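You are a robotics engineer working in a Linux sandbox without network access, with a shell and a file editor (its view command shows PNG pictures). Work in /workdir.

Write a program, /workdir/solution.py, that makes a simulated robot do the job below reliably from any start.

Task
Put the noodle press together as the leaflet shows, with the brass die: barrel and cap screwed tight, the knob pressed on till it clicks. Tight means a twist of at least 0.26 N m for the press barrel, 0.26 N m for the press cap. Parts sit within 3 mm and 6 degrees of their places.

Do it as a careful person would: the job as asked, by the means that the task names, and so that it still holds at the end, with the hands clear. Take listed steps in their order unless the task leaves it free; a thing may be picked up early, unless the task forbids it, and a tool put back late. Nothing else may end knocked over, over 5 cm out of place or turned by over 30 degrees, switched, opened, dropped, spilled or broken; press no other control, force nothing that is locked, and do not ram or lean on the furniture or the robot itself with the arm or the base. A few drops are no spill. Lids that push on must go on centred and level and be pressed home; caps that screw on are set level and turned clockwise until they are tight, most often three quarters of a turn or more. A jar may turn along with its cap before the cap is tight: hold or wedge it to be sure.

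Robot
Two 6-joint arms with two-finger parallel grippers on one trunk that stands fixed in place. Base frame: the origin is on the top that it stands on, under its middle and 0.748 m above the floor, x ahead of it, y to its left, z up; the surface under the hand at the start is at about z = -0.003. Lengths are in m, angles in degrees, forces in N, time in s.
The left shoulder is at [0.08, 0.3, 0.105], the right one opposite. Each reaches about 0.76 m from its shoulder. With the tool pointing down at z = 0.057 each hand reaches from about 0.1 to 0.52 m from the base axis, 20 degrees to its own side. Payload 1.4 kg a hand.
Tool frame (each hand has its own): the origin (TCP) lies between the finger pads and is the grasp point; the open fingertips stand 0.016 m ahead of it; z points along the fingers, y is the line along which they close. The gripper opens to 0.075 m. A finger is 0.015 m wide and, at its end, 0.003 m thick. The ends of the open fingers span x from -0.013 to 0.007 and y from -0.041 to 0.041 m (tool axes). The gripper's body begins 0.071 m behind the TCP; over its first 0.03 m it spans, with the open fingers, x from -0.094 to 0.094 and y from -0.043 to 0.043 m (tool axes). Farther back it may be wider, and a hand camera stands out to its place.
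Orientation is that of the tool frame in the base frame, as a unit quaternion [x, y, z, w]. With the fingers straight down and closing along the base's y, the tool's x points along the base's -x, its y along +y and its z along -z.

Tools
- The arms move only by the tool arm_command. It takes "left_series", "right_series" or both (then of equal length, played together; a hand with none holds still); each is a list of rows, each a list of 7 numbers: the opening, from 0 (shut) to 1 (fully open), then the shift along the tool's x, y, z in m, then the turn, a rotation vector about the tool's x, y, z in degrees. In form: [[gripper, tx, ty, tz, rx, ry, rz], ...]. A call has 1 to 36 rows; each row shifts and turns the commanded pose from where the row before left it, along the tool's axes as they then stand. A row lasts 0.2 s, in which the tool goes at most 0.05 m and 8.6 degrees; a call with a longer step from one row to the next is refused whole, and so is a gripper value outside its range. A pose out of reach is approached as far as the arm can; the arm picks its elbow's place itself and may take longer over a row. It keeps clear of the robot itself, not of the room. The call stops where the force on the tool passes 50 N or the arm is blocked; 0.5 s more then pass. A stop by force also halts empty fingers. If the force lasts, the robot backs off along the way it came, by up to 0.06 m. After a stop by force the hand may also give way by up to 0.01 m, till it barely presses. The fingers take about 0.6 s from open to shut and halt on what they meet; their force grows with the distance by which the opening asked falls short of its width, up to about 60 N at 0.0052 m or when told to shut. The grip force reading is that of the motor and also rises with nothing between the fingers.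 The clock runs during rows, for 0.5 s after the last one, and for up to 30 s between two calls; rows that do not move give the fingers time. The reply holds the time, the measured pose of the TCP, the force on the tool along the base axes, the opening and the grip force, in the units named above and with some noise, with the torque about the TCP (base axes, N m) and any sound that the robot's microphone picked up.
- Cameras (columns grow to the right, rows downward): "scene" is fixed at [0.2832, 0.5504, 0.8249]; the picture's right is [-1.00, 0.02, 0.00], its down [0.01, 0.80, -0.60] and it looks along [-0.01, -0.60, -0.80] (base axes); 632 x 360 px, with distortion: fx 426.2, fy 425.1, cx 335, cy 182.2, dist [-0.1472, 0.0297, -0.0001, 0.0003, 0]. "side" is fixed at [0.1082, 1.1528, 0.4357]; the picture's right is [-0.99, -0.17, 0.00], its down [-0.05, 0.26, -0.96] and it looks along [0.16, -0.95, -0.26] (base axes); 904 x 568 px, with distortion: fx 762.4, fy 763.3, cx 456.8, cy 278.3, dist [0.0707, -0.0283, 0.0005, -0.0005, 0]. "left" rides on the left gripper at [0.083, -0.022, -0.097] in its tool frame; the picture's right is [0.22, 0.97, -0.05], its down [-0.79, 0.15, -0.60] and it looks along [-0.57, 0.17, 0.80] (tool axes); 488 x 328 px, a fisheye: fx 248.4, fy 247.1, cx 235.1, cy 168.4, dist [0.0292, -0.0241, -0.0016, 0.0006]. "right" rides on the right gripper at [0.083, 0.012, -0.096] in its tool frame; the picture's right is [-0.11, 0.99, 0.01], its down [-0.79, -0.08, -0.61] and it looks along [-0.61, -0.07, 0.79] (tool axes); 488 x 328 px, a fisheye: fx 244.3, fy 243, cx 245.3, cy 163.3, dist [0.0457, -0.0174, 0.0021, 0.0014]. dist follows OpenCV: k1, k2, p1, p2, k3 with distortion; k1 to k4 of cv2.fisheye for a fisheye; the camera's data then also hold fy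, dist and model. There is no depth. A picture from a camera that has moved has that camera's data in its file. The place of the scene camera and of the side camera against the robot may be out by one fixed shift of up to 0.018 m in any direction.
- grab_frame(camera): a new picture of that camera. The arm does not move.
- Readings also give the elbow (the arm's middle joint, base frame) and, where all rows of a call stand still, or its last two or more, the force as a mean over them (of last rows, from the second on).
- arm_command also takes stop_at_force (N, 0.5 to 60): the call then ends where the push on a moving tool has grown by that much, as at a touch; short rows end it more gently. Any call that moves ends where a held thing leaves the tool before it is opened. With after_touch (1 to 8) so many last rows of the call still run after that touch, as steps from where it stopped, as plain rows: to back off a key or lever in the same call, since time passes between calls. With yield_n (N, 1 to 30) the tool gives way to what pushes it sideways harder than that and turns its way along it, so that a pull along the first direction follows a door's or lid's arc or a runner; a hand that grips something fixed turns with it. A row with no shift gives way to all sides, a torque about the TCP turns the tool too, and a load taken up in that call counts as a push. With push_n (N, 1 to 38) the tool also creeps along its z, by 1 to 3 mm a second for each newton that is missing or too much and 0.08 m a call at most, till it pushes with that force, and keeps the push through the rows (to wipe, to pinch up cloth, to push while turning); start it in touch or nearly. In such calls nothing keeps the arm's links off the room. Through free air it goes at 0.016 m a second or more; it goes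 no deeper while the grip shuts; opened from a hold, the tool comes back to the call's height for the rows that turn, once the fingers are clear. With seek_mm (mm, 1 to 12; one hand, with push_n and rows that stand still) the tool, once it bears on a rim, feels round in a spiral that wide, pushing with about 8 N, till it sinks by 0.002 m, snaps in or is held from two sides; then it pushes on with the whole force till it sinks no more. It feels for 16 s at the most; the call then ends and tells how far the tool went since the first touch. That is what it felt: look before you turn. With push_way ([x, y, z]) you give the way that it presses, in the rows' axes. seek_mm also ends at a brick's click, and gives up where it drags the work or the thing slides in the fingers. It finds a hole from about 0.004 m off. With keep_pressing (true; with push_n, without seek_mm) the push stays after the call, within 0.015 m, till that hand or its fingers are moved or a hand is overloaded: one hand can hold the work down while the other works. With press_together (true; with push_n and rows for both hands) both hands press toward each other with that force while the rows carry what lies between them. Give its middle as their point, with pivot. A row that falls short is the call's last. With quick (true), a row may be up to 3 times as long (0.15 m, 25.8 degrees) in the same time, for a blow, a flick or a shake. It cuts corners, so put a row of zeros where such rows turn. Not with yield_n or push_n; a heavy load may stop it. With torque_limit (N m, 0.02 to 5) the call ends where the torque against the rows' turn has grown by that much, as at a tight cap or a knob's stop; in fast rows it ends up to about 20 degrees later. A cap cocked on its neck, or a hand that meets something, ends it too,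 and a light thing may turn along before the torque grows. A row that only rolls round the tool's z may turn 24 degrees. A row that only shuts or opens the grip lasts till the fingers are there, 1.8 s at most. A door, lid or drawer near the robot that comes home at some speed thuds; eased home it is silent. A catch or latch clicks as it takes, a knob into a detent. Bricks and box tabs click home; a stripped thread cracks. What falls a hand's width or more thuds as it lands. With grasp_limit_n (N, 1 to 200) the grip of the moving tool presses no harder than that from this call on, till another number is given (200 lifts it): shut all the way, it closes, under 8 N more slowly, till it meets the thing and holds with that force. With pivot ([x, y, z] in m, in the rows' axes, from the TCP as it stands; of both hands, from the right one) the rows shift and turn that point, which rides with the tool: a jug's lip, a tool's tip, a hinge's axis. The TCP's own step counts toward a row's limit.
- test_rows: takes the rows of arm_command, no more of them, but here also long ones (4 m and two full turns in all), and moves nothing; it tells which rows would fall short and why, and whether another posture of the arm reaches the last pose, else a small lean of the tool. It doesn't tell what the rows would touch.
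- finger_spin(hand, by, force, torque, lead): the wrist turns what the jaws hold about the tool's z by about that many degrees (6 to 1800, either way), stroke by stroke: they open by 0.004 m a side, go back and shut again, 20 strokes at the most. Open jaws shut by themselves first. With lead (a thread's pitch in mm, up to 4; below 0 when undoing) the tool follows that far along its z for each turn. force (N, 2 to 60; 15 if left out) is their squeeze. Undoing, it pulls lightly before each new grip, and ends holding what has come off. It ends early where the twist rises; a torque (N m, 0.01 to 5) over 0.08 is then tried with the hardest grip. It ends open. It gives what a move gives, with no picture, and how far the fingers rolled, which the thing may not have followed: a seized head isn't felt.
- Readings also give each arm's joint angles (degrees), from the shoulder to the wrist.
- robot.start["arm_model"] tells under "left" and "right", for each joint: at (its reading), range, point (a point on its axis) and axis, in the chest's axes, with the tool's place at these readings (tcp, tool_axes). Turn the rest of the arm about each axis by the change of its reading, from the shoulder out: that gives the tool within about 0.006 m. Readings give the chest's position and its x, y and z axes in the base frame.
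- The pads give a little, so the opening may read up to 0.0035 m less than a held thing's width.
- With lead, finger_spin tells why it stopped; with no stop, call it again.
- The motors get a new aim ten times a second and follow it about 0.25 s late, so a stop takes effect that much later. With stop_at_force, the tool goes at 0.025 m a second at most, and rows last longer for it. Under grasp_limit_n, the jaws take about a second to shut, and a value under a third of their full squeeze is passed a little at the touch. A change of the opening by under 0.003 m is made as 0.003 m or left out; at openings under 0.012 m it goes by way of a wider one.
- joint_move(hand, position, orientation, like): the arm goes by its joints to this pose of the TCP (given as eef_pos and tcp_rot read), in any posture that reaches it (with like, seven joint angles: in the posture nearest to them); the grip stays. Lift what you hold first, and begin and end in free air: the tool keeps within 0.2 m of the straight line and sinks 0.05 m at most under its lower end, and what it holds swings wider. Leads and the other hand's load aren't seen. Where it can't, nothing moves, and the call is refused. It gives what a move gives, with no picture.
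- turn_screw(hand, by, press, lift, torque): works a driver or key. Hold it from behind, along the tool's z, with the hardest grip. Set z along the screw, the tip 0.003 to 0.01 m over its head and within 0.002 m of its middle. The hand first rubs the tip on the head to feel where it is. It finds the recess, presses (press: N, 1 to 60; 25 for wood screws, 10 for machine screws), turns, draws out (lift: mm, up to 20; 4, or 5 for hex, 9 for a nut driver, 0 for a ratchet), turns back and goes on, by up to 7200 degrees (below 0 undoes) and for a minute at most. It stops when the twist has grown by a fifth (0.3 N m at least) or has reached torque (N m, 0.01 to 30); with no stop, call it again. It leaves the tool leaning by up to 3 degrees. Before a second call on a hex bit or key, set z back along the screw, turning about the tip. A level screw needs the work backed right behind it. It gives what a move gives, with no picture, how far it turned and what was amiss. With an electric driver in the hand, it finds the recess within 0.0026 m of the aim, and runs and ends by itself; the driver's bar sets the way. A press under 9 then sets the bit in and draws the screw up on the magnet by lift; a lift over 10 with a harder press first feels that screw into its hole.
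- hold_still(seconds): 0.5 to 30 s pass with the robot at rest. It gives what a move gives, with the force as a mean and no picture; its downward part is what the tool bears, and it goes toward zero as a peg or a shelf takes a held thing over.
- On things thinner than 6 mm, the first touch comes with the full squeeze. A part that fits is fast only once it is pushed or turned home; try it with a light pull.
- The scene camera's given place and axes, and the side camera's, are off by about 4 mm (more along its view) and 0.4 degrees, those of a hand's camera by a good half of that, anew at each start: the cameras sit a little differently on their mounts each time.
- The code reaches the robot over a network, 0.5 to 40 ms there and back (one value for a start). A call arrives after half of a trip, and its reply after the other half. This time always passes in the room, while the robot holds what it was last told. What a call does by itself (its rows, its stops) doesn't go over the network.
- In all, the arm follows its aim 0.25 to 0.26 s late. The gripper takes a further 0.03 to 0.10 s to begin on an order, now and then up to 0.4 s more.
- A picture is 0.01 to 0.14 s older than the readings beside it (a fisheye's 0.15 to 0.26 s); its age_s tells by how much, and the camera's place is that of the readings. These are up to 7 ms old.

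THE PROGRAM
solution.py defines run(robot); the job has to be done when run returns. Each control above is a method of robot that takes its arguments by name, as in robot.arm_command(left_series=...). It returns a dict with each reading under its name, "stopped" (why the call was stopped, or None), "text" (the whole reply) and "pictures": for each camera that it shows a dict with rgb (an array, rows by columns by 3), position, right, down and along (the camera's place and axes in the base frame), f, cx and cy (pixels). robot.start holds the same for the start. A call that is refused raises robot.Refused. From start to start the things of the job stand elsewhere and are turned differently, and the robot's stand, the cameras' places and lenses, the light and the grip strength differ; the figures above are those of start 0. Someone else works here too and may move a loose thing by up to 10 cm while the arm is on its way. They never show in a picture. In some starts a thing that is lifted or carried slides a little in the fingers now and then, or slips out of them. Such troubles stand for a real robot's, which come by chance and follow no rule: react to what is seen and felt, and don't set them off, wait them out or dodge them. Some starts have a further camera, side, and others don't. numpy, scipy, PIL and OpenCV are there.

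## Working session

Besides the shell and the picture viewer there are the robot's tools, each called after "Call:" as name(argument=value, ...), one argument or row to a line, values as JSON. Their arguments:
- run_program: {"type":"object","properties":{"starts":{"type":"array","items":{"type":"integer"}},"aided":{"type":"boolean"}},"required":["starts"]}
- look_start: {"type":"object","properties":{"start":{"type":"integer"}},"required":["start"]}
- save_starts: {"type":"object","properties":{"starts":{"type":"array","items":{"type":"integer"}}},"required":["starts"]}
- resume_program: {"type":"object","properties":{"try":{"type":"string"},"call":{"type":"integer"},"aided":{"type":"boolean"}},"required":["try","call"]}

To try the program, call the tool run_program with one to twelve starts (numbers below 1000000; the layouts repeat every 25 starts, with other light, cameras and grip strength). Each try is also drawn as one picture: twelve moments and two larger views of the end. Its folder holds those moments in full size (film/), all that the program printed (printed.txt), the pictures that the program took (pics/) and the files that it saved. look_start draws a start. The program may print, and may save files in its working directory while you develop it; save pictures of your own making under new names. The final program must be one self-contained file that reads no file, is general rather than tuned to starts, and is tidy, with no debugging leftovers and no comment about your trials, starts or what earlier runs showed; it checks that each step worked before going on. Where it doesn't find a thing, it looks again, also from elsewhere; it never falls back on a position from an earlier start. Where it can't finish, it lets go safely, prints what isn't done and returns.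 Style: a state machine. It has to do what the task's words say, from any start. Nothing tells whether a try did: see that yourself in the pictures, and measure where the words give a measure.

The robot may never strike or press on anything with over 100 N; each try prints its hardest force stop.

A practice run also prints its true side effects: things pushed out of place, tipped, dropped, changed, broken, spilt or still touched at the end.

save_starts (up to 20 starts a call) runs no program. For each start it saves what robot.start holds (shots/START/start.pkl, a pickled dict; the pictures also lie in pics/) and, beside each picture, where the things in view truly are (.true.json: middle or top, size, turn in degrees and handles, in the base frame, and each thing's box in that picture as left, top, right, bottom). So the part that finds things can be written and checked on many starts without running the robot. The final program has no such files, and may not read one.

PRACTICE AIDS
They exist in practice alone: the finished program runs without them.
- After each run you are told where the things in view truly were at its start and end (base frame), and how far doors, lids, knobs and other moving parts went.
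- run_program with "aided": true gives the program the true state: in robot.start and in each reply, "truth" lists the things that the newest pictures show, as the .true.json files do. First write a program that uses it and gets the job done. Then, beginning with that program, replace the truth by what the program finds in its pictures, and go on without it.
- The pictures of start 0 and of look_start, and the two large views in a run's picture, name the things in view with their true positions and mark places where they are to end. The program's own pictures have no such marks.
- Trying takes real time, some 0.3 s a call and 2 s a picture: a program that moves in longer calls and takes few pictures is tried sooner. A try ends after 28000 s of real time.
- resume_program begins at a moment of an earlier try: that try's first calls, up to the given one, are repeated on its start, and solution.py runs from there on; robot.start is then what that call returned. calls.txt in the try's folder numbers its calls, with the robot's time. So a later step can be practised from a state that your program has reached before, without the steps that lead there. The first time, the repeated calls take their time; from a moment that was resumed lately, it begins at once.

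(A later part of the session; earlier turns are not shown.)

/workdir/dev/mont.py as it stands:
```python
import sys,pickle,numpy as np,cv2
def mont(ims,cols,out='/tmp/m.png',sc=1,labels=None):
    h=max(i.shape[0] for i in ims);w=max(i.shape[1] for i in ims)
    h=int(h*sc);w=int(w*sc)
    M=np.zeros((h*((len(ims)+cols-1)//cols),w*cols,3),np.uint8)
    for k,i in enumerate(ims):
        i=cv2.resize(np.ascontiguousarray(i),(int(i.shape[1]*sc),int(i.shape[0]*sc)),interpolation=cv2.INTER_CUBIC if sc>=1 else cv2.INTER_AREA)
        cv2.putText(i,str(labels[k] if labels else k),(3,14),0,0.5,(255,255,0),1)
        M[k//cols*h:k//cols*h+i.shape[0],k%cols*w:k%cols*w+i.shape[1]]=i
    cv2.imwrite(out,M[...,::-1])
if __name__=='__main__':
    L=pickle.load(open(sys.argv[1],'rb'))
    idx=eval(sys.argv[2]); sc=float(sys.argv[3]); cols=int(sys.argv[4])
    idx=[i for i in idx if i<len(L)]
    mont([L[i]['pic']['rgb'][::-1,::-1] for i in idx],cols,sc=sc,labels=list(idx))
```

```bash
cd /workdir; cat src/p5_hand.py src/p6_plan.py
```

```text
# -------------------------------------------------------------------------------------- arms

class Trouble(Exception):
    """A step did not work."""


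class Arm:
    """The kinematics of one arm, from the robot's own model."""
    USED = [0, 1, 3, 4, 5, 6]
    LINK_WEIGHTS = np.array([14.0, 10.0, 4.4, 3.9, 6.9])
    MARGIN = 2.5 * DEG

    def __init__(self, model, chest):
        self.rest = np.array(model["at"])[self.USED] * DEG
        self.low, self.high = np.array(model["range"])[self.USED].T * DEG
        self.points = np.array(model["point"])[self.USED] + chest
        self.axes = np.array(model["axis"])[self.USED]
        self.axes /= norm(self.axes, axis=1, keepdims=True)
        self.tool = frame(np.add(model["tcp"], chest), rotation(rotation_vector(np.array(model["tool_axes"]).T)))
        self.foot = self.points[0] * [1, 1, 0]

    def forward(self, joints):
        """The tool's pose, its Jacobian and the places of the joints."""
        link, axes, points = np.eye(4), np.zeros((6, 3)), np.zeros((6, 3))
        for i, angle in enumerate(joints - self.rest):
            axes[i], points[i] = link[:3, :3] @ self.axes[i], transform(link, self.points[i])
            turn = rotation(self.axes[i] * angle)
            link = link @ frame(self.points[i] - turn @ self.points[i], turn)
        pose = link @ self.tool
        return pose, np.vstack([np.cross(axes, pose[:3, 3] - points).T, axes.T]), points

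    def posture(self, joints, way):
        pose, jacobian, points = self.forward(joints)
        masses = np.array([points[1:3].mean(0), points[2:4].mean(0), points[4], points[5],
                           transform(pose, [-0.04, 0, -0.09])])
        carried = self.LINK_WEIGHTS * (np.arange(5) >= np.arange(6)[:, None] - 1)
        levers = carried @ masses - carried.sum(1, keepdims=True) * points
        return Posture(pose, joints, jacobian, (np.cross(UP, levers) * jacobian[3:].T).sum(1), way)

    def solve(self, pose, joints=None, margin=MARGIN):
        """Joint angles that give the pose, or None."""
        if joints is None:
            joints = np.array([0, 15, 85, 55, 90, 0]) * DEG
            joints[0] = bearing(pose[:3, 3] - self.foot) * self.axes[0, 2]
        low = np.maximum(self.low + margin, [-np.inf, -np.inf, 22 * DEG + 2 * margin, -np.inf, -np.inf, -np.inf])
        scale = np.repeat([1, 0.2], 3)
        for _ in range(25):
            reached, jacobian, _ = self.forward(joints)
            miss, jacobian = difference(pose, reached) * scale, jacobian * scale[:, None]
            if norm(miss) < 0.02 * MM:
                return joints
            damping = (1e-6 + 0.02 * miss @ miss) * np.eye(6)
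            step = jacobian.T @ np.linalg.solve(jacobian @ jacobian.T + damping, miss)
            joints = np.clip(joints + step / max(1, 2 * np.abs(step).max()), low, self.high - margin)
        return None


def camera_frame(picture):
    axes = np.array([picture["right"], picture["down"], picture["along"]], float).T
    return frame(picture["position"], rotation(rotation_vector(axes)))


class Hand:
    """Moves one arm.  All poses given to it are true ones: it allows for the estimated errors of
    the readings, for how far the arm trails and, when asked to push, for the joints' softness."""
    OPEN = 0.075
    STIFFNESS = np.array([350, 400, 350, 12, 10, 10.0])    # N m a radian

    def __init__(self, robot, side, arm, world):
        self.robot, self.side, self.arm, self.world = robot, side, arm, world
        self.opening = self.OPEN
        self.way = np.zeros(6)
        self.trim = np.zeros(6)
        self.load = np.zeros(6)
        self._read(robot.start)
        self.aim = self.posture.joints
        self.command = self.posture.pose

    def _read(self, reply):
        side = self.side
        pose = frame(reply[side + "_eef_pos"], Rotation.from_quat(reply[side + "_tcp_rot"]).as_matrix())
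        joints = np.array(reply[side + "_joint angles"])[Arm.USED] * DEG
        reached, jacobian, _ = self.arm.forward(joints)
        miss = difference(pose, reached) * np.repeat([1, 0.4], 3)
        self.posture = self.arm.posture(joints + np.linalg.lstsq(jacobian, miss, rcond=0.01)[0], self.way)
        self.gap = reply[side + "_finger_gap"]
        self.force = np.array(reply[side + "_force"])
        self.reply = reply

    @property
    def pose(self):
        return self.world.tool(self.side, self.posture)

    @property
    def position(self):
        return self.pose[:3, 3]

    @property
    def goal(self):
        """The pose that the tool was last sent to."""
        return self.world.tool(self.side, self.arm.posture(self.aim, self.way))

    def bearing(self, point):
        return bearing(point - self.arm.foot)

    def distance(self, point):
        return norm((point - self.arm.foot)[:2])

    def joints_for(self, pose, near=None, margin=Arm.MARGIN):
        """Joint readings at which the tool truly has this pose, or None."""
        joints = self.arm.solve(pose, margin=-3 * DEG) if near is None else near
        for limit in (-3 * DEG, margin):
            if joints is None:
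                break
            error = self.world.tool_error(self.side, self.arm.posture(joints, self.way))
            joints = self.arm.solve(moved(pose, -error), joints, limit)
        return joints

    def reaches(self, pose, margin=Arm.MARGIN):
        return self.joints_for(pose, margin=margin) is not None

    def _send(self, commands, **options):
        """Plays commanded poses as rows; tells whether all of them ran."""
        rows = []
        for command in commands:
            step = difference(command, self.command)
            count = int(max(norm(step[:3]) / 0.048, norm(step[3:]) / (8.4 * DEG))) + 1
            for _ in range(count):
                back = self.command[:3, :3].T
                rows.append(np.r_[self.opening / self.OPEN, back @ step[:3] / count,
                                  back @ step[3:] / count / DEG].tolist())
                self.command = moved(self.command, step / count)
        for first in range(0, len(rows), 36):
            self._read(self.robot.arm_command(**{self.side + "_series": rows[first:first + 36]}, **options))
            if self.reply["stopped"]:
                self.aim, self.command, self.load = self.posture.joints, self.posture.pose, np.zeros(6)
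                return False
        return True

    def drive(self, path, load=np.zeros(6), rest=1, **options):
        """Follows joint angles, one set a row, while the force and torque that the tool
        is to exert change evenly to load."""
        commands = []
        for i, joints in enumerate(path):
            self.way = np.clip(self.way + (joints - self.aim) / (0.3 * DEG), -1, 1)
            self.aim = joints
            exerted = self.load + (load - self.load) * (i + 1) / len(path)
            bend = self.arm.forward(joints)[1].T @ exerted / self.STIFFNESS
            commands.append(moved(self.arm.forward(joints + bend)[0], self.trim))
        self.load = load
        return self._send(commands + commands[-1:] * rest, **options)

    def follow(self, poses, **options):
        path = [self.aim]
        for pose in poses:
            joints = self.joints_for(pose, path[-1])
            if joints is not None:
                path.append(joints)
            elif pose is poses[-1]:
                raise Trouble(f"the {self.side} hand cannot reach its goal")
        return self.drive(path[1:], **options)

    def line(self, start, end, step):
        """Poses from start to end; long ways curve round the foot of the arm."""
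        swing = wrapped(self.bearing(end[:3, 3]) - self.bearing(start[:3, 3]))
        rest = difference(turned_about(end, self.arm.foot, -swing * UP), start)
        length = norm(rest[:3]) + abs(swing) * self.distance(end[:3, 3])
        count = int(max(length / step, norm(difference(end, start)[3:]) / (3.5 * step))) + 1
        return [turned_about(moved(start, rest * share), self.arm.foot, swing * share * UP)
                for share in np.arange(1, count + 1) / count]

    def move(self, *poses, step=0.035, **options):
        """Goes through the poses, at most step a row; tells whether nothing stopped it."""
        starts = (self.goal, *poses)
        return self.follow([p for start, end in zip(starts, poses) for p in self.line(start, end, step)], **options)

    def _steps_down(self, pose, point, step):
        """Goes down to the pose, steering a point of the tool onto its plumb line.
        Yields after each step how far that point has stayed behind."""
        height = max(0, self.goal[2, 3] - pose[2, 3])
        for left in np.linspace(height, 0, int(height / step) + 2)[1:]:
            goal = shifted(pose, left * UP)
            if not self.follow([goal], rest=0):
                raise Trouble(f"the {self.side} hand ran into something")
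            miss = transform(goal, point) - transform(self.pose, point)
            yield -miss[2]
            self.trim[:2] += np.clip(0.5 * miss[:2], -MM, MM)

    def settle(self, pose, point=np.zeros(3)):
        """Comes down to a pose in free air, learning how far the arm trails on that way."""
        self.move(shifted(pose, 14 * MM * UP), shifted(pose, 6 * MM * UP), step=0.012)
        self.trim += difference(self.goal, self.pose)
        for lag in self._steps_down(pose, point, 1.6 * MM):
            self.trim[2] -= 0.4 * lag

    def lower(self, pose, point=np.zeros(3), step=1.2 * MM):
        """Goes on down to the pose; tells whether it came to bear on something first."""
        unloaded = self.force[2]
        for lag in self._steps_down(pose, point, step):
            if lag > 2.5 * MM or lag > 1.0 * MM and self.force[2] > unloaded + 4:
                return True
            if lag < 0.3 * MM:
                unloaded = max(unloaded, self.force[2])
        return False

    def grip(self, opening, force=200):
        self.opening = float(np.clip(opening, 0, self.OPEN))
        self._send([self.command] * 3, grasp_limit_n=force)

    def look(self):
        picture = self.robot.grab_frame(camera=self.side)["pictures"][self.side]
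        self.posture = self.arm.posture(self.posture.joints, self.way)
        self.posture.pose = camera_frame(picture) @ inverse(self.world.mounts[self.side])
        view = View(picture, self.side, self.posture, self.world.mount(self.side), self.gap)
        self.world.begin(view)
        return view


# ---------------------------------------------------------------------------------- planning

@dataclass
class Part:
    """How a part is held, and where it goes.  Heights on the press are those of the part's foot."""
    width: float           # between the fingers
    holds: tuple           # heights of the fingertips over its foot, the best first
    leans: tuple           # of the fingers in degrees, the best first
    mouth: float           # where it meets what it goes into or over
    seat: float            # where it ends


PARTS = {
    "die": Part(43 * MM, (1 * MM,), (12, 18, 24, 30, 36), 97 * MM, 92 * MM),
    "barrel": Part(46.4 * MM, (35 * MM,), (20, 26, 32, 38, 44, 50), 100 * MM, 93.5 * MM),
    "piston": Part(9.2 * MM, (84 * MM, 70 * MM, 56 * MM), (36, 42, 48, 54), 184 * MM, 100 * MM),
    "cap": Part(55.8 * MM, (1.5 * MM,), (26, 30, 34, 38), 228 * MM, 178 * MM),
    "knob": Part(43.6 * MM, (13 * MM,), (28, 32, 36, 40, 44), 228 * MM, 215 * MM),
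}
FINGERTIP = np.array([4, 0, 17.6]) * MM
GRIPPER_BALLS = np.array([(-60, 25, -92, 33), (-60, -25, -92, 33), (-12, 25, -88, 28), (-12, -25, -88, 28),
                          (40, 0, -100, 22), (-44, 0, -140, 40), (-44, 0, -195, 48), (-44, 0, -245, 48)]) * MM
FINGER_BALLS = np.array([(-1, 2, 11, 6), (-8, 4, -8, 14), (-20, 12, -35, 26)]) * MM
ROBOT_POSTS = [(0, 0, 0.05, 1.0), (0.06, 0.3, 0.06, 0.15), (0.06, -0.3, 0.06, 0.15)]


def holding_pose(foot, hold, toward, lean):
    """The tool round an upright part, its fingertips that high over the part's foot."""
    axes = leaning(toward, lean)
    pinch = axes @ [-1 * MM, 0, 12 * MM if hold < 5 * MM else 4 * MM]
    return frame(foot - pinch * [1, 1, 0] + (hold - (axes @ FINGERTIP)[2]) * UP, axes)


class Planner:
    """Finds poses and ways that the arms reach and that keep clear of the things."""

    def __init__(self, world):
        self.world = world

    def _posts(self, but):
        """Upright cylinders round all that stands about: x, y, radius, top."""
        posts = list(ROBOT_POSTS)
        for name in self.world.carried_by("table") + self.world.carried_by("stand"):
            if name not in but:
                x, y, z = self.world.position(name)
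                corners = [(0.086, 0.01), (0.072, 0.08), (0.033, 0.095)] if name == "stand" \
                    else SHAPES[name].solids[0].corners
                posts += [(x, y, r * self.world.size, z + h * self.world.size) for r, h in corners if r * h > 0]
        return np.array(posts)

    def clearance(self, hand, poses, but=()):
        """The least distance that a hand, with what it holds, keeps from things in these poses."""
        fingers = FINGER_BALLS + [0, hand.gap / 2, 0, 0]
        balls = [*GRIPPER_BALLS, *fingers, *(fingers * [1, -1, 1, 1]), (*self.world.mount(hand.side)[:3, 3], 24 * MM)]
        for name in self.world.carried_by(hand.side):
            balls.append((*transform(self.world.place(name), 0.012 * UP), SHAPES[name].radius))
        balls, posts = np.array(balls), self._posts(but)
        centres = np.array([transform(pose, balls[:, :3]) for pose in poses])[:, :, None]
        beside = norm(centres[..., :2] - posts[:, :2], axis=-1) - posts[:, 2]
        above = centres[..., 2] - posts[:, 3]
        return (np.hypot(np.maximum(beside, 0), np.maximum(above, 0)) - balls[:, 3:]).min()

    @staticmethod
    def raised(hand, pose, height):
        """The nearest pose within reach at that height: drawn in, or leaning more."""
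        inward = -heading(hand.bearing(pose[:3, 3]))
        pose = shifted(pose, max(0, height - pose[2, 3]) * UP)
        changes = [(back, lean) for back in (0, 3, 6, 10, 15, -3, -6, -10) for lean in (0, 8, 16, 24, 32)]
        for back, lean in sorted(changes, key=lambda change: 3 * abs(change[0]) + change[1]):
            other = moved(pose, np.r_[0.01 * back * inward, np.cross(UP, inward) * lean * DEG])
            if hand.reaches(other):
                return other
        return None

    def route(self, hand, goal):
        """Poses that lead to the goal over whatever stands between."""
        start, routes = hand.pose, []
        wanted = min(0.035, self.clearance(hand, [start, goal]) - 2 * MM)
        for height in np.arange(max(start[2, 3], goal[2, 3]), 0.36, 0.03):
            over = [self.raised(hand, pose, height) for pose in (start, goal)]
            stops = [start] + [pose for pose in over if pose is not None] + [goal]
            room = self.clearance(hand, [p for a, b in zip(stops, stops[1:]) for p in hand.line(a, b, 0.015)])
            routes.append((room, stops[1:]))
            if room >= wanted:
                break
        return max(routes, key=lambda route: round(route[0], 3))[1]

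    def on_press(self, height):
        return self.world.position("stand") + height * self.world.size * UP

    def takes(self, hand, name, foot, hold, lean):
        """The best heading for taking a part at a place, with its cost; or None."""
        options = []
        for swing in np.array([0, 15, -15, 30, -30, 45, -45, 60, -60, 80, -80]) * DEG:
            toward = hand.bearing(foot) + swing
            pose = holding_pose(foot, hold, toward, lean)
            poses = [pose, shifted(pose, 0.02 * UP), stand_off(pose)]
            room = self.clearance(hand, poses, but=[name])
            if room > 4 * MM and all(hand.reaches(p, 4 * DEG) for p in poses):
                options.append((abs(swing) / (30 * DEG) + max(0, 0.02 - room) / 0.004, toward))
                if room > 0.02:
                    break
        return min(options, default=None)

    def delivers(self, hand, name, hold, lean):
        """Whether a hand that holds a part so can bring it over its place on the press."""
        foot = self.on_press(PARTS[name].mouth + 0.015)
        return hand.reaches(holding_pose(foot, hold, hand.bearing(foot), lean - 2 * DEG), 4 * DEG)

    def grasp(self, hands, name):
        """The best hand, hold, heading and lean for taking a part straight to the press; or None."""
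        part, options = PARTS[name], []
        for hand in hands:
            for i, hold in enumerate(part.holds):
                for j, lean in enumerate(np.array(part.leans) * DEG):
                    taken = self.delivers(hand, name, hold, lean) and \
                        self.takes(hand, name, self.world.position(name), hold, lean)
                    if taken:
                        options.append((2.5 * i + j + taken[0], (hand, hold, taken[1], lean)))
        return min(options, key=lambda option: option[0])[1] if options else None


def facing(pose):
    """The heading of a tool whose closing line is about level."""
    return bearing(np.cross(pose[:3, 1], UP))


def stand_off(pose):
    """A pose clear of the part that this pose would hold, with the part in full view."""
    return shifted(pose, 0.05 * UP - 0.06 * heading(facing(pose)))
```

```bash
cd /workdir; cat dev/log.py dev/ex3.py dev/off.py dev/show.py
```

```text
# ---- development only
import pickle, time, copy
np.set_printoptions(suppress=True, precision=2, linewidth=170)
LOG = []
_View_init = View.__init__
def _vi(self, picture, *a):
    _View_init(self, picture, *a); self.picture = picture
View.__init__ = _vi
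class Spy:
    def __init__(s, robot): s.robot = robot; s.start = robot.start; s.Refused = robot.Refused; s.truth = robot.start.get('truth'); s.n = 0
    def __getattr__(s, k):
        def f(**kw):
            r = getattr(s.robot, k)(**kw); s.n += 1
            if k == 'grab_frame': s.truth = r.get('truth')
            return r
        return f
_look = Hand.look
def _lk(self):
    v = _look(self)
    LOG.append(dict(side=self.side, pic=v.picture, posture=dict(v.posture.__dict__), gap=v.gap, truth=self.robot.truth, call=self.robot.n,
                    things={k: (t.carrier, t.place) for k, t in self.world.things.items()}, mean=self.world.mean.copy(), spread=self.world.spread.copy(), mounts=self.world.mounts))
    return v
Hand.look = _lk
def dump():
    pickle.dump(LOG, open('log.pkl', 'wb'))
class Ex:
    def __init__(s, robot):
        s.robot=robot; st=robot.start
        arms={k:Arm(st['arm_model'][k],np.array(st['chest position'])) for k in SIDES}
        s.W=World({k:inverse(arms[k].tool)@camera_frame(st['pictures'][k]) for k in SIDES})
        s.H={k:Hand(robot,k,arms[k],s.W) for k in SIDES}; s.P=Planner(s.W)
    def post(s,h,az,r,z,lean,sw=0):
        sg=1 if h.side=='left' else -1
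        return frame(h.arm.foot+r*heading(az*sg*DEG)+z*UP,leaning((az+sw)*sg*DEG,lean*DEG))
    def survey(s):
        V=[]
        for h in s.H.values():
            b=h.bearing(h.position); h.move(frame(h.arm.foot+0.3*heading(b)+0.2*UP,leaning(b,16*DEG)))
        for h in s.H.values():
            for p in [(0,.28,.2,16),(-25,.36,.2,22),(-45,.27,.2,15),(-60,.16,.19,18),(-20,.16,.19,18),(20,.16,.19,18),(55,.2,.2,18)]:
                h.move(s.post(h,*p),rest=2); v=h.look(); s.W.fit(v,['fingers']); V.append(v)
        print({n:find(s.W,V,n) for n in ['stand','barrel','piston','cap','knob','die']}, s.W.size)
    def see(s,h,*groups):
        v=h.look(); o=f'   pic{len(LOG)-1}'
        for g in ((['fingers'],) if h.gap>.07 else ())+groups:
            b=None if g==['fingers'] else s.W.pose(g[0],h.posture)
            f=s.W.try_fit(v,g); o+=f' {g[0]}:{f.quality:.2f}/{f.share:.1f}'
            if f.quality>0.5: s.W.accept(f)
            if b is not None: d=difference(s.W.pose(g[0],h.posture),b); o+=str((d[:3]*1e3).round(1))
        LOG[-1]['after']=s.W.mean.copy()
        print(o,f'size {s.W.size:.3f}')
    def tr(s,n):
        t=[t for t in s.robot.truth if t['name']==TN[n]]
        return (t[0]['centre'],t[0]['foot_top_z'],t[0]['yaw'],t[0]['tilt']) if t else None
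    def press(s): return ['stand']+s.W.carried_by('stand')
    def pick(s,n):
        W=s.W; h,hold,tw,lean=s.P.grasp(s.H.values(),n); s.h=h; s.lean=lean
        print('==',n,h.side,hold,wrapped(tw-h.bearing(W.position(n)))/DEG,lean/DEG,'call',s.robot.n)
        for o in s.H.values():
            if o is not h: o.move(*s.P.route(o,s.post(o,55,.2,.2,18)))
        G=lambda: holding_pose(W.position(n),hold,tw,lean)
        h.grip(h.OPEN); h.move(*s.P.route(h,stand_off(G())),rest=2); s.see(h,[n])
        h.settle(shifted(G(),.008*UP)); s.see(h,[n])
        h.lower(G(),step=.002); s.see(h,[n]); print('   miss',difference(G(),h.pose)*[1e3,1e3,1e3,57,57,57],h.force)
        h.grip(0,30); print('   gap',h.gap*1e3,PARTS[n].width*W.size*1e3,h.reply[h.side+'_grip_force'])
        pl=inverse(h.pose)@W.pose(n); ax=pl[:3,2]*[1,0,1]
        W.put(n,h.side,frame(pl[:3,3]*[1,0,1],rotation([0,np.arctan2(ax[0],ax[2]),0])),np.r_[1*MM,.3*MM,1*MM,.5*DEG,2*DEG,.5*DEG])
        h.move(shifted(h.pose,.025*UP),step=.01,rest=2); s.see(h,[n]); print('   inhand',W.value(n)*[1e3,1e3,1e3,57,57,57],h.gap*1e3)
    def over(s,n,height,swing=0):
        h=s.h; pl=s.W.place(n); foot=s.P.on_press(height)
        under={'piston':'barrel','cap':'piston','knob':'piston'}.get(n)
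        if under: foot[:2]=transform(s.W.pose(under),UP*SHAPES[under].height)[:2]
        ax=leaning(h.bearing(foot)+swing,s.lean); ax=rotation(turn_between(ax@pl[:3,2],UP))@ax
        return frame(foot-ax@pl[:3,3],ax)
    def rel(s,n):
        p=s.W.pose(n,s.h.posture); return np.r_[(p[:3,3]-s.W.position('stand'))/s.W.size*1e3,p[:2,2]/DEG]
    def place(s,n,swing=0):
        h=s.h; W=s.W; part=PARTS[n]
        far=s.over(n,part.mouth+.015,swing)
        h.move(*s.P.route(h,s.P.raised(h,shifted(far,-.05*heading(facing(far))),0)),rest=2); s.see(h,[n],s.press())
        if n=='die':
            for sw in (-40,40): h.move(s.P.raised(h,s.over(n,part.mouth+.03,sw*DEG),0),rest=2); s.see(h,[n],s.press())
        h.move(s.over(n,part.mouth+.02,swing),step=.02,rest=2); s.see(h,[n],s.press())
        T=s.over(n,part.mouth+.005,swing); h.settle(T,W.place(n)[:3,3]); s.see(h,[n],s.press()); print('   rel',s.rel(n),s.tr(n),s.tr('stand'))
        T=s.over(n,part.mouth+.005,swing)
        h.trace=lambda: print('      ',s.rel(n).round(1)[:3],h.force[2])
        t=h.lower(s.over(n,part.mouth-.013,swing),W.place(n)[:3,3])
        h.trace=None
        if not t and part.mouth-part.seat>.008:
            t=h.lower(s.over(n,part.seat-.008,swing),W.place(n)[:3,3],step=.003)
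        print('   touch',t,s.rel(n),h.force); s.shake(n); s.see(h,[n],s.press()); print('   rel',s.rel(n),s.tr(n))
    def shake(s,n=None):
        s.W.loosen('stand',[2*MM,2*MM,0,0,0,3*DEG])
        if n: s.W.loosen(n,np.r_[.5*MM,.1*MM,.5*MM,.5*DEG,2*DEG,.5*DEG])
    def letgo(s):
        h=s.h; h.follow([h.pose]*3); h.grip(h.gap+.012); h.grip(h.OPEN); s.shake()
    def screw(s,n,hold,strokes):
        h=s.h; W=s.W
        for k in range(strokes):
            c=W.position(n); G=lambda sw: holding_pose(W.position(n),hold,h.bearing(c)+sw*DEG,s.lean)
            ok=[a for a in range(-60,61,10) if h.reaches(shifted(G(a),.016*UP),5*DEG) and h.reaches(G(a),5*DEG)]; a0,a1=max(ok),min(ok)
            cur=wrapped(facing(h.pose)-h.bearing(c))/DEG
            h.move(*[shifted(G(a),.012*UP) for a in np.linspace(cur,a0,8)],rest=2); s.see(h,s.press())
            h.settle(G(a0)); h.grip(0,40); T=h.goal; c=W.position(n); print('stroke',k,a0,a1,s.tr(n)[1:],s.tr('stand')[0])
            F=np.r_[0,0,-12.,0,0,0]; h.follow([T]*3,load=F)
            for a in range(10,a0-a1+1,10):
                Tg=turned_about(T,c,-a*DEG*UP); h.move(Tg,rest=3,load=F); m=h.reply[h.side+'_moment']
                if a==a0-a1 or m[2]>.2: s.robot.grab_frame(camera=h.side); print('    ',a,(difference(h.pose,Tg)*[1e3,1e3,1e3,57,57,57]).round(1),h.force,m,s.tr(n)[1:],s.tr('stand')[2])
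                if m[2]>.6: break
            s.letgo()
            if m[2]>.6: break
        h.move(shifted(h.pose,.008*UP),s.P.raised(h,stand_off(shifted(h.pose,-.02*UP)),0),step=.015,rest=2); W.loosen(n,[0,0,2*MM,0,0,0]); s.see(h,s.press()); print('   left at',s.rel(n),s.tr(n),s.tr('stand'))
    def release(s,n):
        h=s.h; W=s.W
        p=inverse(W.pose('stand'))@W.pose(n,h.posture)
        s.letgo()
        W.put(n,'stand',frame(UP*PARTS[n].seat),[.5*MM,.5*MM,3*MM,1*DEG,1*DEG,0])
        h.move(shifted(h.pose,.008*UP),s.P.raised(h,stand_off(shifted(h.pose,-.02*UP)),0),step=.015,rest=2); s.see(h,s.press()); print('   left at',s.rel(n),s.tr(n),s.tr('stand'))
TN={'stand':'press stand','die':'brass die','barrel':'press barrel','piston':'press piston','cap':'press cap','knob':'wooden knob','star':'star die'}
_rd=Hand._read
def _rd2(self,r):
    _rd(self,r)
    if getattr(self,'trace',None): self.trace()
    if r.get('stopped'): print('   STOP',r['stopped'])
    for k in r:
        if not(k.startswith(('left','right','chest')) or k in('stopped','text','time_s','truth','pictures','arm_model')): print('   KEY',k,r[k])
Hand._read=_rd2
def run(robot):
    s=Ex(Spy(robot))
    try:
        s.survey()
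        s.pick('die'); s.place('die'); s.release('die')
        s.pick('barrel'); s.place('barrel'); s.release('barrel'); s.screw('barrel',.035,20)
        s.pick('piston'); s.place('piston'); s.release('piston')
        s.pick('cap'); s.place('cap'); s.release('cap'); s.screw('cap',-.002,20)
        s.pick('knob'); s.place('knob'); h=s.h; T=h.goal
        for f in range(5,41,5):
            h.follow([T]*2,load=np.r_[0,0,-f,0,0,0.],rest=3); s.robot.grab_frame(camera=h.side); print(f,s.rel('knob'),h.force,s.tr('knob'))
        s.release('knob')
    finally: dump()
"""offline harness: execs the src parts"""
import glob, pickle, time, sys
exec(compile(''.join(open(f).read() for f in sorted(glob.glob('/workdir/src/p*.py'))), 'src', 'exec'))
from mont import mont
np.set_printoptions(suppress=True, precision=2, linewidth=170)
def load(p): return pickle.load(open(p if p.endswith('pkl') else glob.glob('/workdir/runs/'+p+'/log.pkl')[0],'rb'))
def mkview(e, W):
    v=View(e['pic'], e['side'], Posture(**e['posture']), W.mount(e['side']), e['gap']); v.picture=e['pic']; return v
def world_at(e):
    W=World(e['mounts']); W.things={k:Thing(*t) for k,t in e['things'].items()}; W.mean=e['mean'].copy(); W.spread=e['spread'].copy()
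    W.last_joints[e['side']]=e['posture']['joints']; return W
def draw(W, v, names=None, sc=2, crop=False, flip=True, pad=25):
    im=cv2.resize(np.asarray(v.picture['rgb'],np.uint8),None,fx=sc,fy=sc,interpolation=cv2.INTER_CUBIC)
    allp=[]
    for n in (names if names is not None else list(W.things)):
        if n!='fingers' and (n not in W.things or W.things[n].carrier not in('table','stand',v.side)): continue
        o=W.outline(v,[n]); allp.append(o.pixels)
        for p,ou in zip(o.pixels,o.outer):
            cv2.circle(im,tuple(((p+.5)*sc*16-8).round().astype(int).tolist()),12,(0,255,0) if ou else (255,0,255),-1,cv2.LINE_AA,4)
    if crop and allp and len(np.vstack(allp)):
        P=np.vstack(allp); a=np.maximum(0,(P.min(0)-pad)*sc).astype(int); b=((P.max(0)+pad)*sc).astype(int); im=im[a[1]:b[1],a[0]:b[0]]
    return im[::-1,::-1] if flip else im
TN={'stand':'press stand','die':'brass die','barrel':'press barrel','piston':'press piston','cap':'press cap','knob':'wooden knob','star':'star die'}
def truths(L):
    T={}
    for e in L:
        for t in e['truth'] or []:
            for k,n in TN.items():
                if t['name']==n: T[k]=t
    return T
def foot(t): return np.r_[t['centre'][:2],t['foot_top_z'][0]]
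from off import *
# show.py RUN idx cols scale [raw]
L=load(sys.argv[1]); idx=[i for i in eval(sys.argv[2]) if i<len(L)]; cols=int(sys.argv[3]); sc=float(sys.argv[4]); mode=sys.argv[5] if len(sys.argv)>5 else ''
ims=[];lab=[]
for i in idx:
    e=L[i]; W=world_at(e); v=mkview(e,W)
    if 'after' in e: W.mean=e['after']; W.things={k:Thing(*t) for k,t in e.get('things_after',e['things']).items()}
    for names in ([[]] if 'r' in mode else [[],None] if 'b' in mode else [None]):
        im=draw(W,v,names,sc=sc,flip=False)
        if 'c' in mode:
            c=v.project(transform(inverse(W.mount(e['side'])),np.array([0,0,.015]))); w=100 if 'C' not in mode else 70
            x0=int(max(0,c[0]-w)*sc); y0=int(max(0,c[1]-w)*sc); im=im[y0:y0+int(2*w*sc),x0:x0+int(2*w*sc)]
        ims.append(im[::-1,::-1]); lab.append(i)
mont(ims,cols,labels=lab)
```

```bash
cd /workdir; ls runs; sed -n 1,140p runs/014_start10/printed.txt | cut -c1-190
```

```text
002_start1
004_start0
005_start0
006_start14
006_start16
006_start3
006_start36
007_start0
008_start0
009_start101
009_start102
009_start108
009_start114
009_start117
009_start119
010_start0
010_start7
011_start0
011_start13
011_start7
012_start0
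013_start0
013_start6
014_start0
014_start10
014_start6
{'stand': True, 'barrel': True, 'piston': True, 'cap': True, 'knob': True, 'die': True} 0.9874859914717473
== die left 0.001 0.0 12.0 call 30
   pic14 fingers:0.97/1.0 die:0.90/1.0[ 0.1 -0.6  1.5] size 0.988
   pic15 fingers:0.95/1.0 die:0.83/1.0[-0.3  0.1  0.5] size 0.988
   pic16 fingers:0.89/1.0 die:0.80/1.0[-0.4  0.4 -0. ] size 0.989
   miss [-0.72  0.44 -0.97  0.25  0.12 -0.37] [-0.2 -0.2  2.3]
   gap 42.2 42.51526262843478 28.5
   pic17 die:0.83/0.8[ 0.9  0.1 -0.5] size 0.987
   inhand [-0.28 -0.15  0.69 -0.12 -2.56  0.05] 42.2
   pic18 die:0.70/0.8[-0.1 -0.  -0.1] stand:0.85/0.7[ 0.2 -0.6  0.1] size 0.987
   pic19 die:0.77/0.8[ 0.  -0.1 -0.1] stand:0.79/0.8[-0.8  0.  -0.2] size 0.984
   pic20 die:0.76/0.8[-0. -0.  0.] stand:0.77/0.8[-0.4 -0.1  0.1] size 0.984
   pic21 die:0.77/0.8[ 0. -0. -0.] stand:0.80/0.7[ 0.2 -0.3  0. ] size 0.984
   pic22 die:0.72/0.8[ 0.1 -0.1 -0.2] stand:0.81/0.7[-0.1  0.3 -1. ] size 0.984
   rel [ -1.22  -1.31 101.83  -0.09   0.5 ] ([0.424, 0.194, 0.101], [0.096, 0.107], -49.0, 3) ([0.425, 0.195, 0.043], [-0.005, 0.091], -14.0, 0)
       [ -0.7  -0.1 101.6] 1.4
       [ -0.5  -1.1 101.1] 1.1
       [ -0.1  -0.7 100. ] 1.4
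       [ 0.3 -0.5 99.9] 0.8
   touch True [ 0.26 -0.54 99.86 -0.34  0.48] [ 0.5 -0.3  0.8]
   pic23 die:0.74/0.8[ 0.2 -0.  -0.2] stand:0.80/0.7[ 0.2 -0.  -0.1] size 0.983
   rel [ 0.62 -0.44 99.27 -0.84  0.45] ([0.425, 0.195, 0.099], [0.094, 0.104], -49.0, 3)
   pic24 fingers:0.94/1.0 stand:0.82/0.9[-0.   0.1  0. ] size 0.983
   left at [-0.09  0.39 90.97  0.11 -0.85] ([0.425, 0.196, 0.09], [0.086, 0.094], -49.0, 0) ([0.425, 0.195, 0.043], [-0.005, 0.091], -14.0, 0)
== barrel left 0.035 0.0 20.0 call 73
   pic25 fingers:1.00/1.0 barrel:0.91/1.0[-0.8 -1.2 -0. ] size 0.983
   pic26 fingers:0.98/1.0 barrel:0.90/1.0[-0.9 -0.7 -0.1] size 0.981
   pic27 fingers:0.96/1.0 barrel:0.91/1.0[-0.  -0.3 -0.1] size 0.981
   miss [-0.05 -0.53  0.28  0.4  -0.06 -0.15] [1.8 1.1 1.8]
   gap 46.199999999999996 45.52962864249957 30.6
   pic28 barrel:0.93/0.7[-0.2 -0.2 -0.2] size 0.982
   inhand [ 0.68 -0.02 -0.04  0.28 -0.34 -0.1 ] 46.199999999999996
   pic29 barrel:0.93/0.7[0.  0.1 0. ] stand:0.82/0.5[-0.1 -0.1  0. ] size 0.981
   pic30 barrel:0.93/0.7[-0.1 -0.  -0. ] stand:0.80/0.5[-0.2  0.  -0.2] size 0.981
   pic31 barrel:0.88/0.7[ 0.  -0.1 -0. ] stand:0.84/0.4[-0.1 -0.5  0.1] size 0.981
   rel [  1.25   1.61 104.5    0.04  -0.22] ([0.428, 0.196, 0.144], [0.098, 0.191], 109.0, 1) ([0.425, 0.195, 0.043], [-0.005, 0.091], -14.0, 0)
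       [  0.8   0.4 104.3] 1.2
       [  1.2   0.6 103.2] 0.3
       [ -0.7   0.4 100.9] 0.1
       [  0.1  -0.5 100.4] -0.8
       [-0.5 -0.7 98.1] 0.0
       [-0.3  0.1 96.6] -1.1
       [-0.7  0.1 95.9] 1.4
       [-0.4  0.2 94.6] -0.2
       [-0.3  0.5 94.4] -2.4
       [-1.1 -0.7 93.4] 1.6
       [-1.2  0.  93.2] 0.7
       [-1.3  0.1 92.8] 2.5
       [-1.3 -0.1 92.2] 1.6
   touch True [-1.34 -0.06 92.24  0.45 -0.06] [-2.6  2.4  1.6]
   pic32 barrel:0.87/0.7[ 0.5 -0.1 -0. ] stand:0.85/0.4[ 0.6 -0.8  0.2] size 0.981
   rel [-1.25  0.16 92.08  0.03  0.12] ([0.426, 0.195, 0.133], [0.087, 0.179], 109.0, 0)
   pic33 fingers:0.96/1.0 stand:0.86/0.6[-0.3  0.6  0.1] size 0.981
   left at [-0.74 -0.1  91.79  0.13  0.21] ([0.426, 0.195, 0.133], [0.087, 0.179], 109.0, 0) ([0.426, 0.195, 0.043], [-0.005, 0.091], -15.0, 0)
   pic34 fingers:0.98/0.9 stand:0.85/0.5[ 0.7 -0.5 -1. ] size 0.982
stroke 0 60 -60 ([0.087, 0.179], 109.0, 0) [0.426, 0.195, 0.043]
     120 [ 1.1  1.4 -0.4  0.7 -0.3  1.8] [ 4.3 -2.6 12.1] [0.07, 0.62, 0.1] ([0.086, 0.178], -10.0, 0) -15.0
   pic35 fingers:0.98/1.0 stand:0.87/0.5[ 0.2  0.1 -0.1] size 0.982
stroke 1 60 -60 ([0.086, 0.178], -9.0, 0) [0.426, 0.195, 0.043]
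     120 [ 0.9  2.3 -1.5  1.1 -0.2  1.4] [-4.8 -1.6  5.9] [0.12, -0.07, 0.09] ([0.085, 0.177], -128.0, 0) -15.0
   pic36 fingers:0.97/1.0 stand:0.86/0.5[-0.1 -0.5 -0.1] size 0.982
stroke 2 60 -60 ([0.085, 0.177], -128.0, 0) [0.426, 0.195, 0.043]
     120 [ 1.2  2.5 -2.2  1.1 -0.2  0.7] [-6.7 -1.1  3.6] [0.05, -0.48, 0.09] ([0.085, 0.177], 111.0, 0) -15.0
   pic37 fingers:0.99/1.0 stand:0.85/0.5[ 0.2  0.1 -0.1] size 0.982
stroke 3 60 -60 ([0.085, 0.177], 111.0, 0) [0.426, 0.195, 0.043]
     120 [ 0.5  2.7 -1.9  1.  -0.2  1.7] [-3.7 -0.3  4.2] [0.07, 0.3, 0.08] ([0.084, 0.176], -8.0, 0) -15.0
   pic38 fingers:0.98/1.0 stand:0.85/0.6[-0.5 -0.4 -0. ] size 0.982
stroke 4 60 -60 ([0.084, 0.176], -8.0, 0) [0.426, 0.194, 0.043]
     120 [ 1.3  3.  -3.1  0.8 -0.2  1.5] [-2.3 -0.8  5.1] [0.13, 0.49, 0.07] ([0.083, 0.176], -127.0, 0) -15.0
   pic39 fingers:0.98/1.0 stand:0.82/0.5[-0.2 -0.   0.1] size 0.982
stroke 5 60 -60 ([0.084, 0.176], -126.0, 0) [0.426, 0.194, 0.043]
     120 [ 1.4  3.6 -2.3  1.5 -0.2  1.3] [-3.8 -0.9  2.9] [0.2, 0.08, 0.08] ([0.083, 0.175], 113.0, 0) -15.0
   pic40 fingers:0.99/1.0 stand:0.82/0.6[-0.2 -0.3  0. ] size 0.982
stroke 6 60 -60 ([0.083, 0.175], 114.0, 0) [0.426, 0.194, 0.043]
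     120 [ 1.7  3.7 -2.3  1.5 -0.1  1.2] [-4.3 -2.6  4.5] [0.3, -0.05, 0.08] ([0.082, 0.174], -6.0, 0) -15.0
   pic41 fingers:1.00/1.0 stand:0.78/0.5[-0.2 -0.2  0. ] size 0.982
stroke 7 60 -60 ([0.082, 0.174], -6.0, 0) [0.427, 0.194, 0.043]
     120 [ 2.   3.7 -4.3  1.5 -0.4  0.8] [-5.2 -1.   0.4] [0.22, -0.14, 0.08] ([0.082, 0.174], -127.0, 0) -15.0
   pic42 fingers:1.00/1.0 stand:0.70/0.5[-0.7 -0.9 -0. ] size 0.981
stroke 8 60 -60 ([0.082, 0.174], -127.0, 0) [0.427, 0.194, 0.043]
     80 [ 0.6  1.5 -2.4  0.7 -0.2  2.3] [-2.8  3.1  0.8] [-0.53, -0.06, 0.24] ([0.081, 0.173], 154.0, 0) -15.0
     90 [ 1.2  0.  -2.5  0.5 -0.5  3. ] [-2.2  1.4  2.2] [-0.22, 0.48, 0.35] ([0.081, 0.173], 145.0, 0) -17.0
     100 [ 1.8  1.2 -2.7  0.7 -0.3  3.8] [-3.4  0.5  1.6] [-0.03, -0.05, 0.58] ([0.081, 0.173], 136.0, 0) -17.0
     110 [ 0.7  1.5 -2.6  1.  -0.2  3.6] [-3.4 -0.3  1.6] [-0.03, 0.05, 0.57] ([0.081, 0.173], 125.0, 0) -27.0
     120 [ 1.3  3.2 -2.4  1.5 -0.1  3.6] [-3.7 -0.5  1.5] [0.02, 0.03, 0.59] ([0.081, 0.173], 116.0, 0) -37.0
   pic43 fingers:0.98/1.0 stand:0.63/0.6[-0.6 -0.9 -0. ] size 0.981
stroke 9 60 -60 ([0.081, 0.173], 116.0, 0) [0.426, 0.194, 0.043]
     10 [-1.6  1.  -2.6 -0.1 -0.1  4.1] [ 1.7 -0.8  9.7] [-0.05, -0.37, 0.61] ([0.081, 0.173], 111.0, 0) -41.0
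   pic44 fingers:0.98/1.0 stand:0.74/0.7[-0.7  1.3  0.3] size 0.981
   left at [-0.44 -0.81 86.75 -0.18 -0.09] ([0.425, 0.194, 0.127], [0.081, 0.173], 111.0, 0) ([0.425, 0.194, 0.043], [-0.005, 0.091], -41.0, 0)
== piston left 0.084 0.0 36.0 call 366
   pic45 fingers:1.00/1.0 piston:0.94/1.0[ 0.  -0.2  0.3] size 0.981
   pic46 fingers:1.00/1.0 piston:0.85/0.9[ 0.1 -0.1  0.1] size 0.981
   pic47 fingers:1.00/1.0 piston:0.91/1.0[ 0.   0.  -0.1] size 0.981
   miss [ 0.11  0.62 -1.44  0.11  0.06  0.46] [-0.5  0.9  1.8]
   gap 8.8 9.02623360716769 33.7
   pic48 piston:0.94/0.7[ 0.6 -0.3  0.7] size 0.982
   inhand [-0.94 -0.39 -0.14 -0.25  0.05  0.26] 8.8
   pic49 piston:0.83/0.7[ 0.1 -0.1 -0.2] stand:0.57/0.2[ 0.7  1.2 -0.3] size 0.982
   pic50 piston:0.88/0.7[ 0.2 -0.1 -0.3] stand:0.00/0.0[0. 0. 0.] size 0.982
   pic51 piston:0.86/0.7[-0. -0.  0.] stand:0.96/0.0[-0.2  0.5 -0.3] size 0.982
   rel [  0.28  -2.47 188.27   0.17   0.27] ([0.426, 0.193, 0.246], [0.182, 0.31], -101.0, 1) ([0.425, 0.194, 0.043], [-0.005, 0.091], -41.0, 0)
       [ -1.4  -2.5 187.1] 2.7
       [ -0.9  -1.3 186.1] 2.5
       [ -1.1  -1.4 185.5] 3.4
       [ -0.3  -2.3 183.9] 3.5
       [ -0.3  -1.3 182. ] 2.7
       [ -1.3  -0.4 181. ] 4.3
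       [ -1.2  -0.7 179.3] 2.9
       [ -1.4  -0.8 179.1] 3.0
       [ -1.3  -0.7 178.1] 2.7
       [ -0.3  -1.4 177.6] 2.2
       [ -0.   -1.  175.7] 2.1
       [  0.1  -0.6 174.9] 3.3
       [  0.2  -0.9 174. ] 2.6
       [  0.   -1.5 173. ] 3.6
       [ -0.   -1.2 171.9] 3.2
   touch True [  0.23  -1.16 158.45  -0.44   0.32] [ 4.7 -2.2  2.6]
   pic52 piston:0.78/0.5[ 0.4 -0.4  0. ] stand:0.90/0.1[-1.  -0.2 -0.3] size 0.982
   rel [  1.63  -1.35 157.58  -0.51   0.5 ] ([0.425, 0.194, 0.216], [0.152, 0.28], -101.0, 1)
   pic53 fingers:0.99/1.0 stand:0.80/0.2[0.7 0.5 0.1] size 0.982
   left at [ -0.12  -0.77 100.1   -0.01  -0.4 ] ([0.426, 0.194, 0.158], [0.094, 0.221], -99.0, 0) ([0.425, 0.194, 0.043], [-0.005, 0.091], -41.0, 0)
== cap left 0.0015 0.0 29.999999999999996 call 422
   pic54 fingers:0.97/1.0 cap:0.85/1.0[-0.  -1.  -0.4] size 0.982
   pic55 fingers:1.00/1.0 cap:0.86/1.0[-0.2 -0.3 -0.7] size 0.982
   pic56 fingers:0.99/1.0 cap:0.85/1.0[-0.2 -0.1 -0.1] size 0.982
   miss [-0.81 -0.22 -0.89  0.05  0.87  0.03] [0.9 0.9 2.5]
   gap 55.1 54.80277317228181 30.0
   pic57 cap:0.84/0.8[-0.4  0.1  0.3] size 0.983
   inhand [ 0.04 -0.19 -0.41  0.26  0.01 -0.08] 55.1
   pic58 cap:0.89/0.8[ 0.2 -0.2 -0.2] stand:0.69/0.4[-0.2  0.1 -0.3] size 0.982
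   pic59 cap:0.92/0.8[-0.  0.  0.] stand:0.74/0.2[-0.3  0.5  0.3] size 0.982
   pic60 cap:0.93/0.8[ 0.  0. -0.] stand:0.66/0.2[-0.3 -0.2  0.3] size 0.983
   rel [  1.74  -1.21 232.73  -0.03  -0.01] ([0.425, 0.194, 0.237], [0.226, 0.247], 157.0, 0) ([0.425, 0.194, 0.043], [-0.005, 0.091], -41.0, 0)
       [  0.4  -0.3 231.3] 2.4
       [  0.3  -1.4 229.8] 2.4
       [ -0.1  -1.4 228.1] 2.5
       [  0.7  -1.9 228.3] 1.9
       [  0.6  -2.7 226.8] 2.7
       [  1.4  -2.  225.5] 2.6
```

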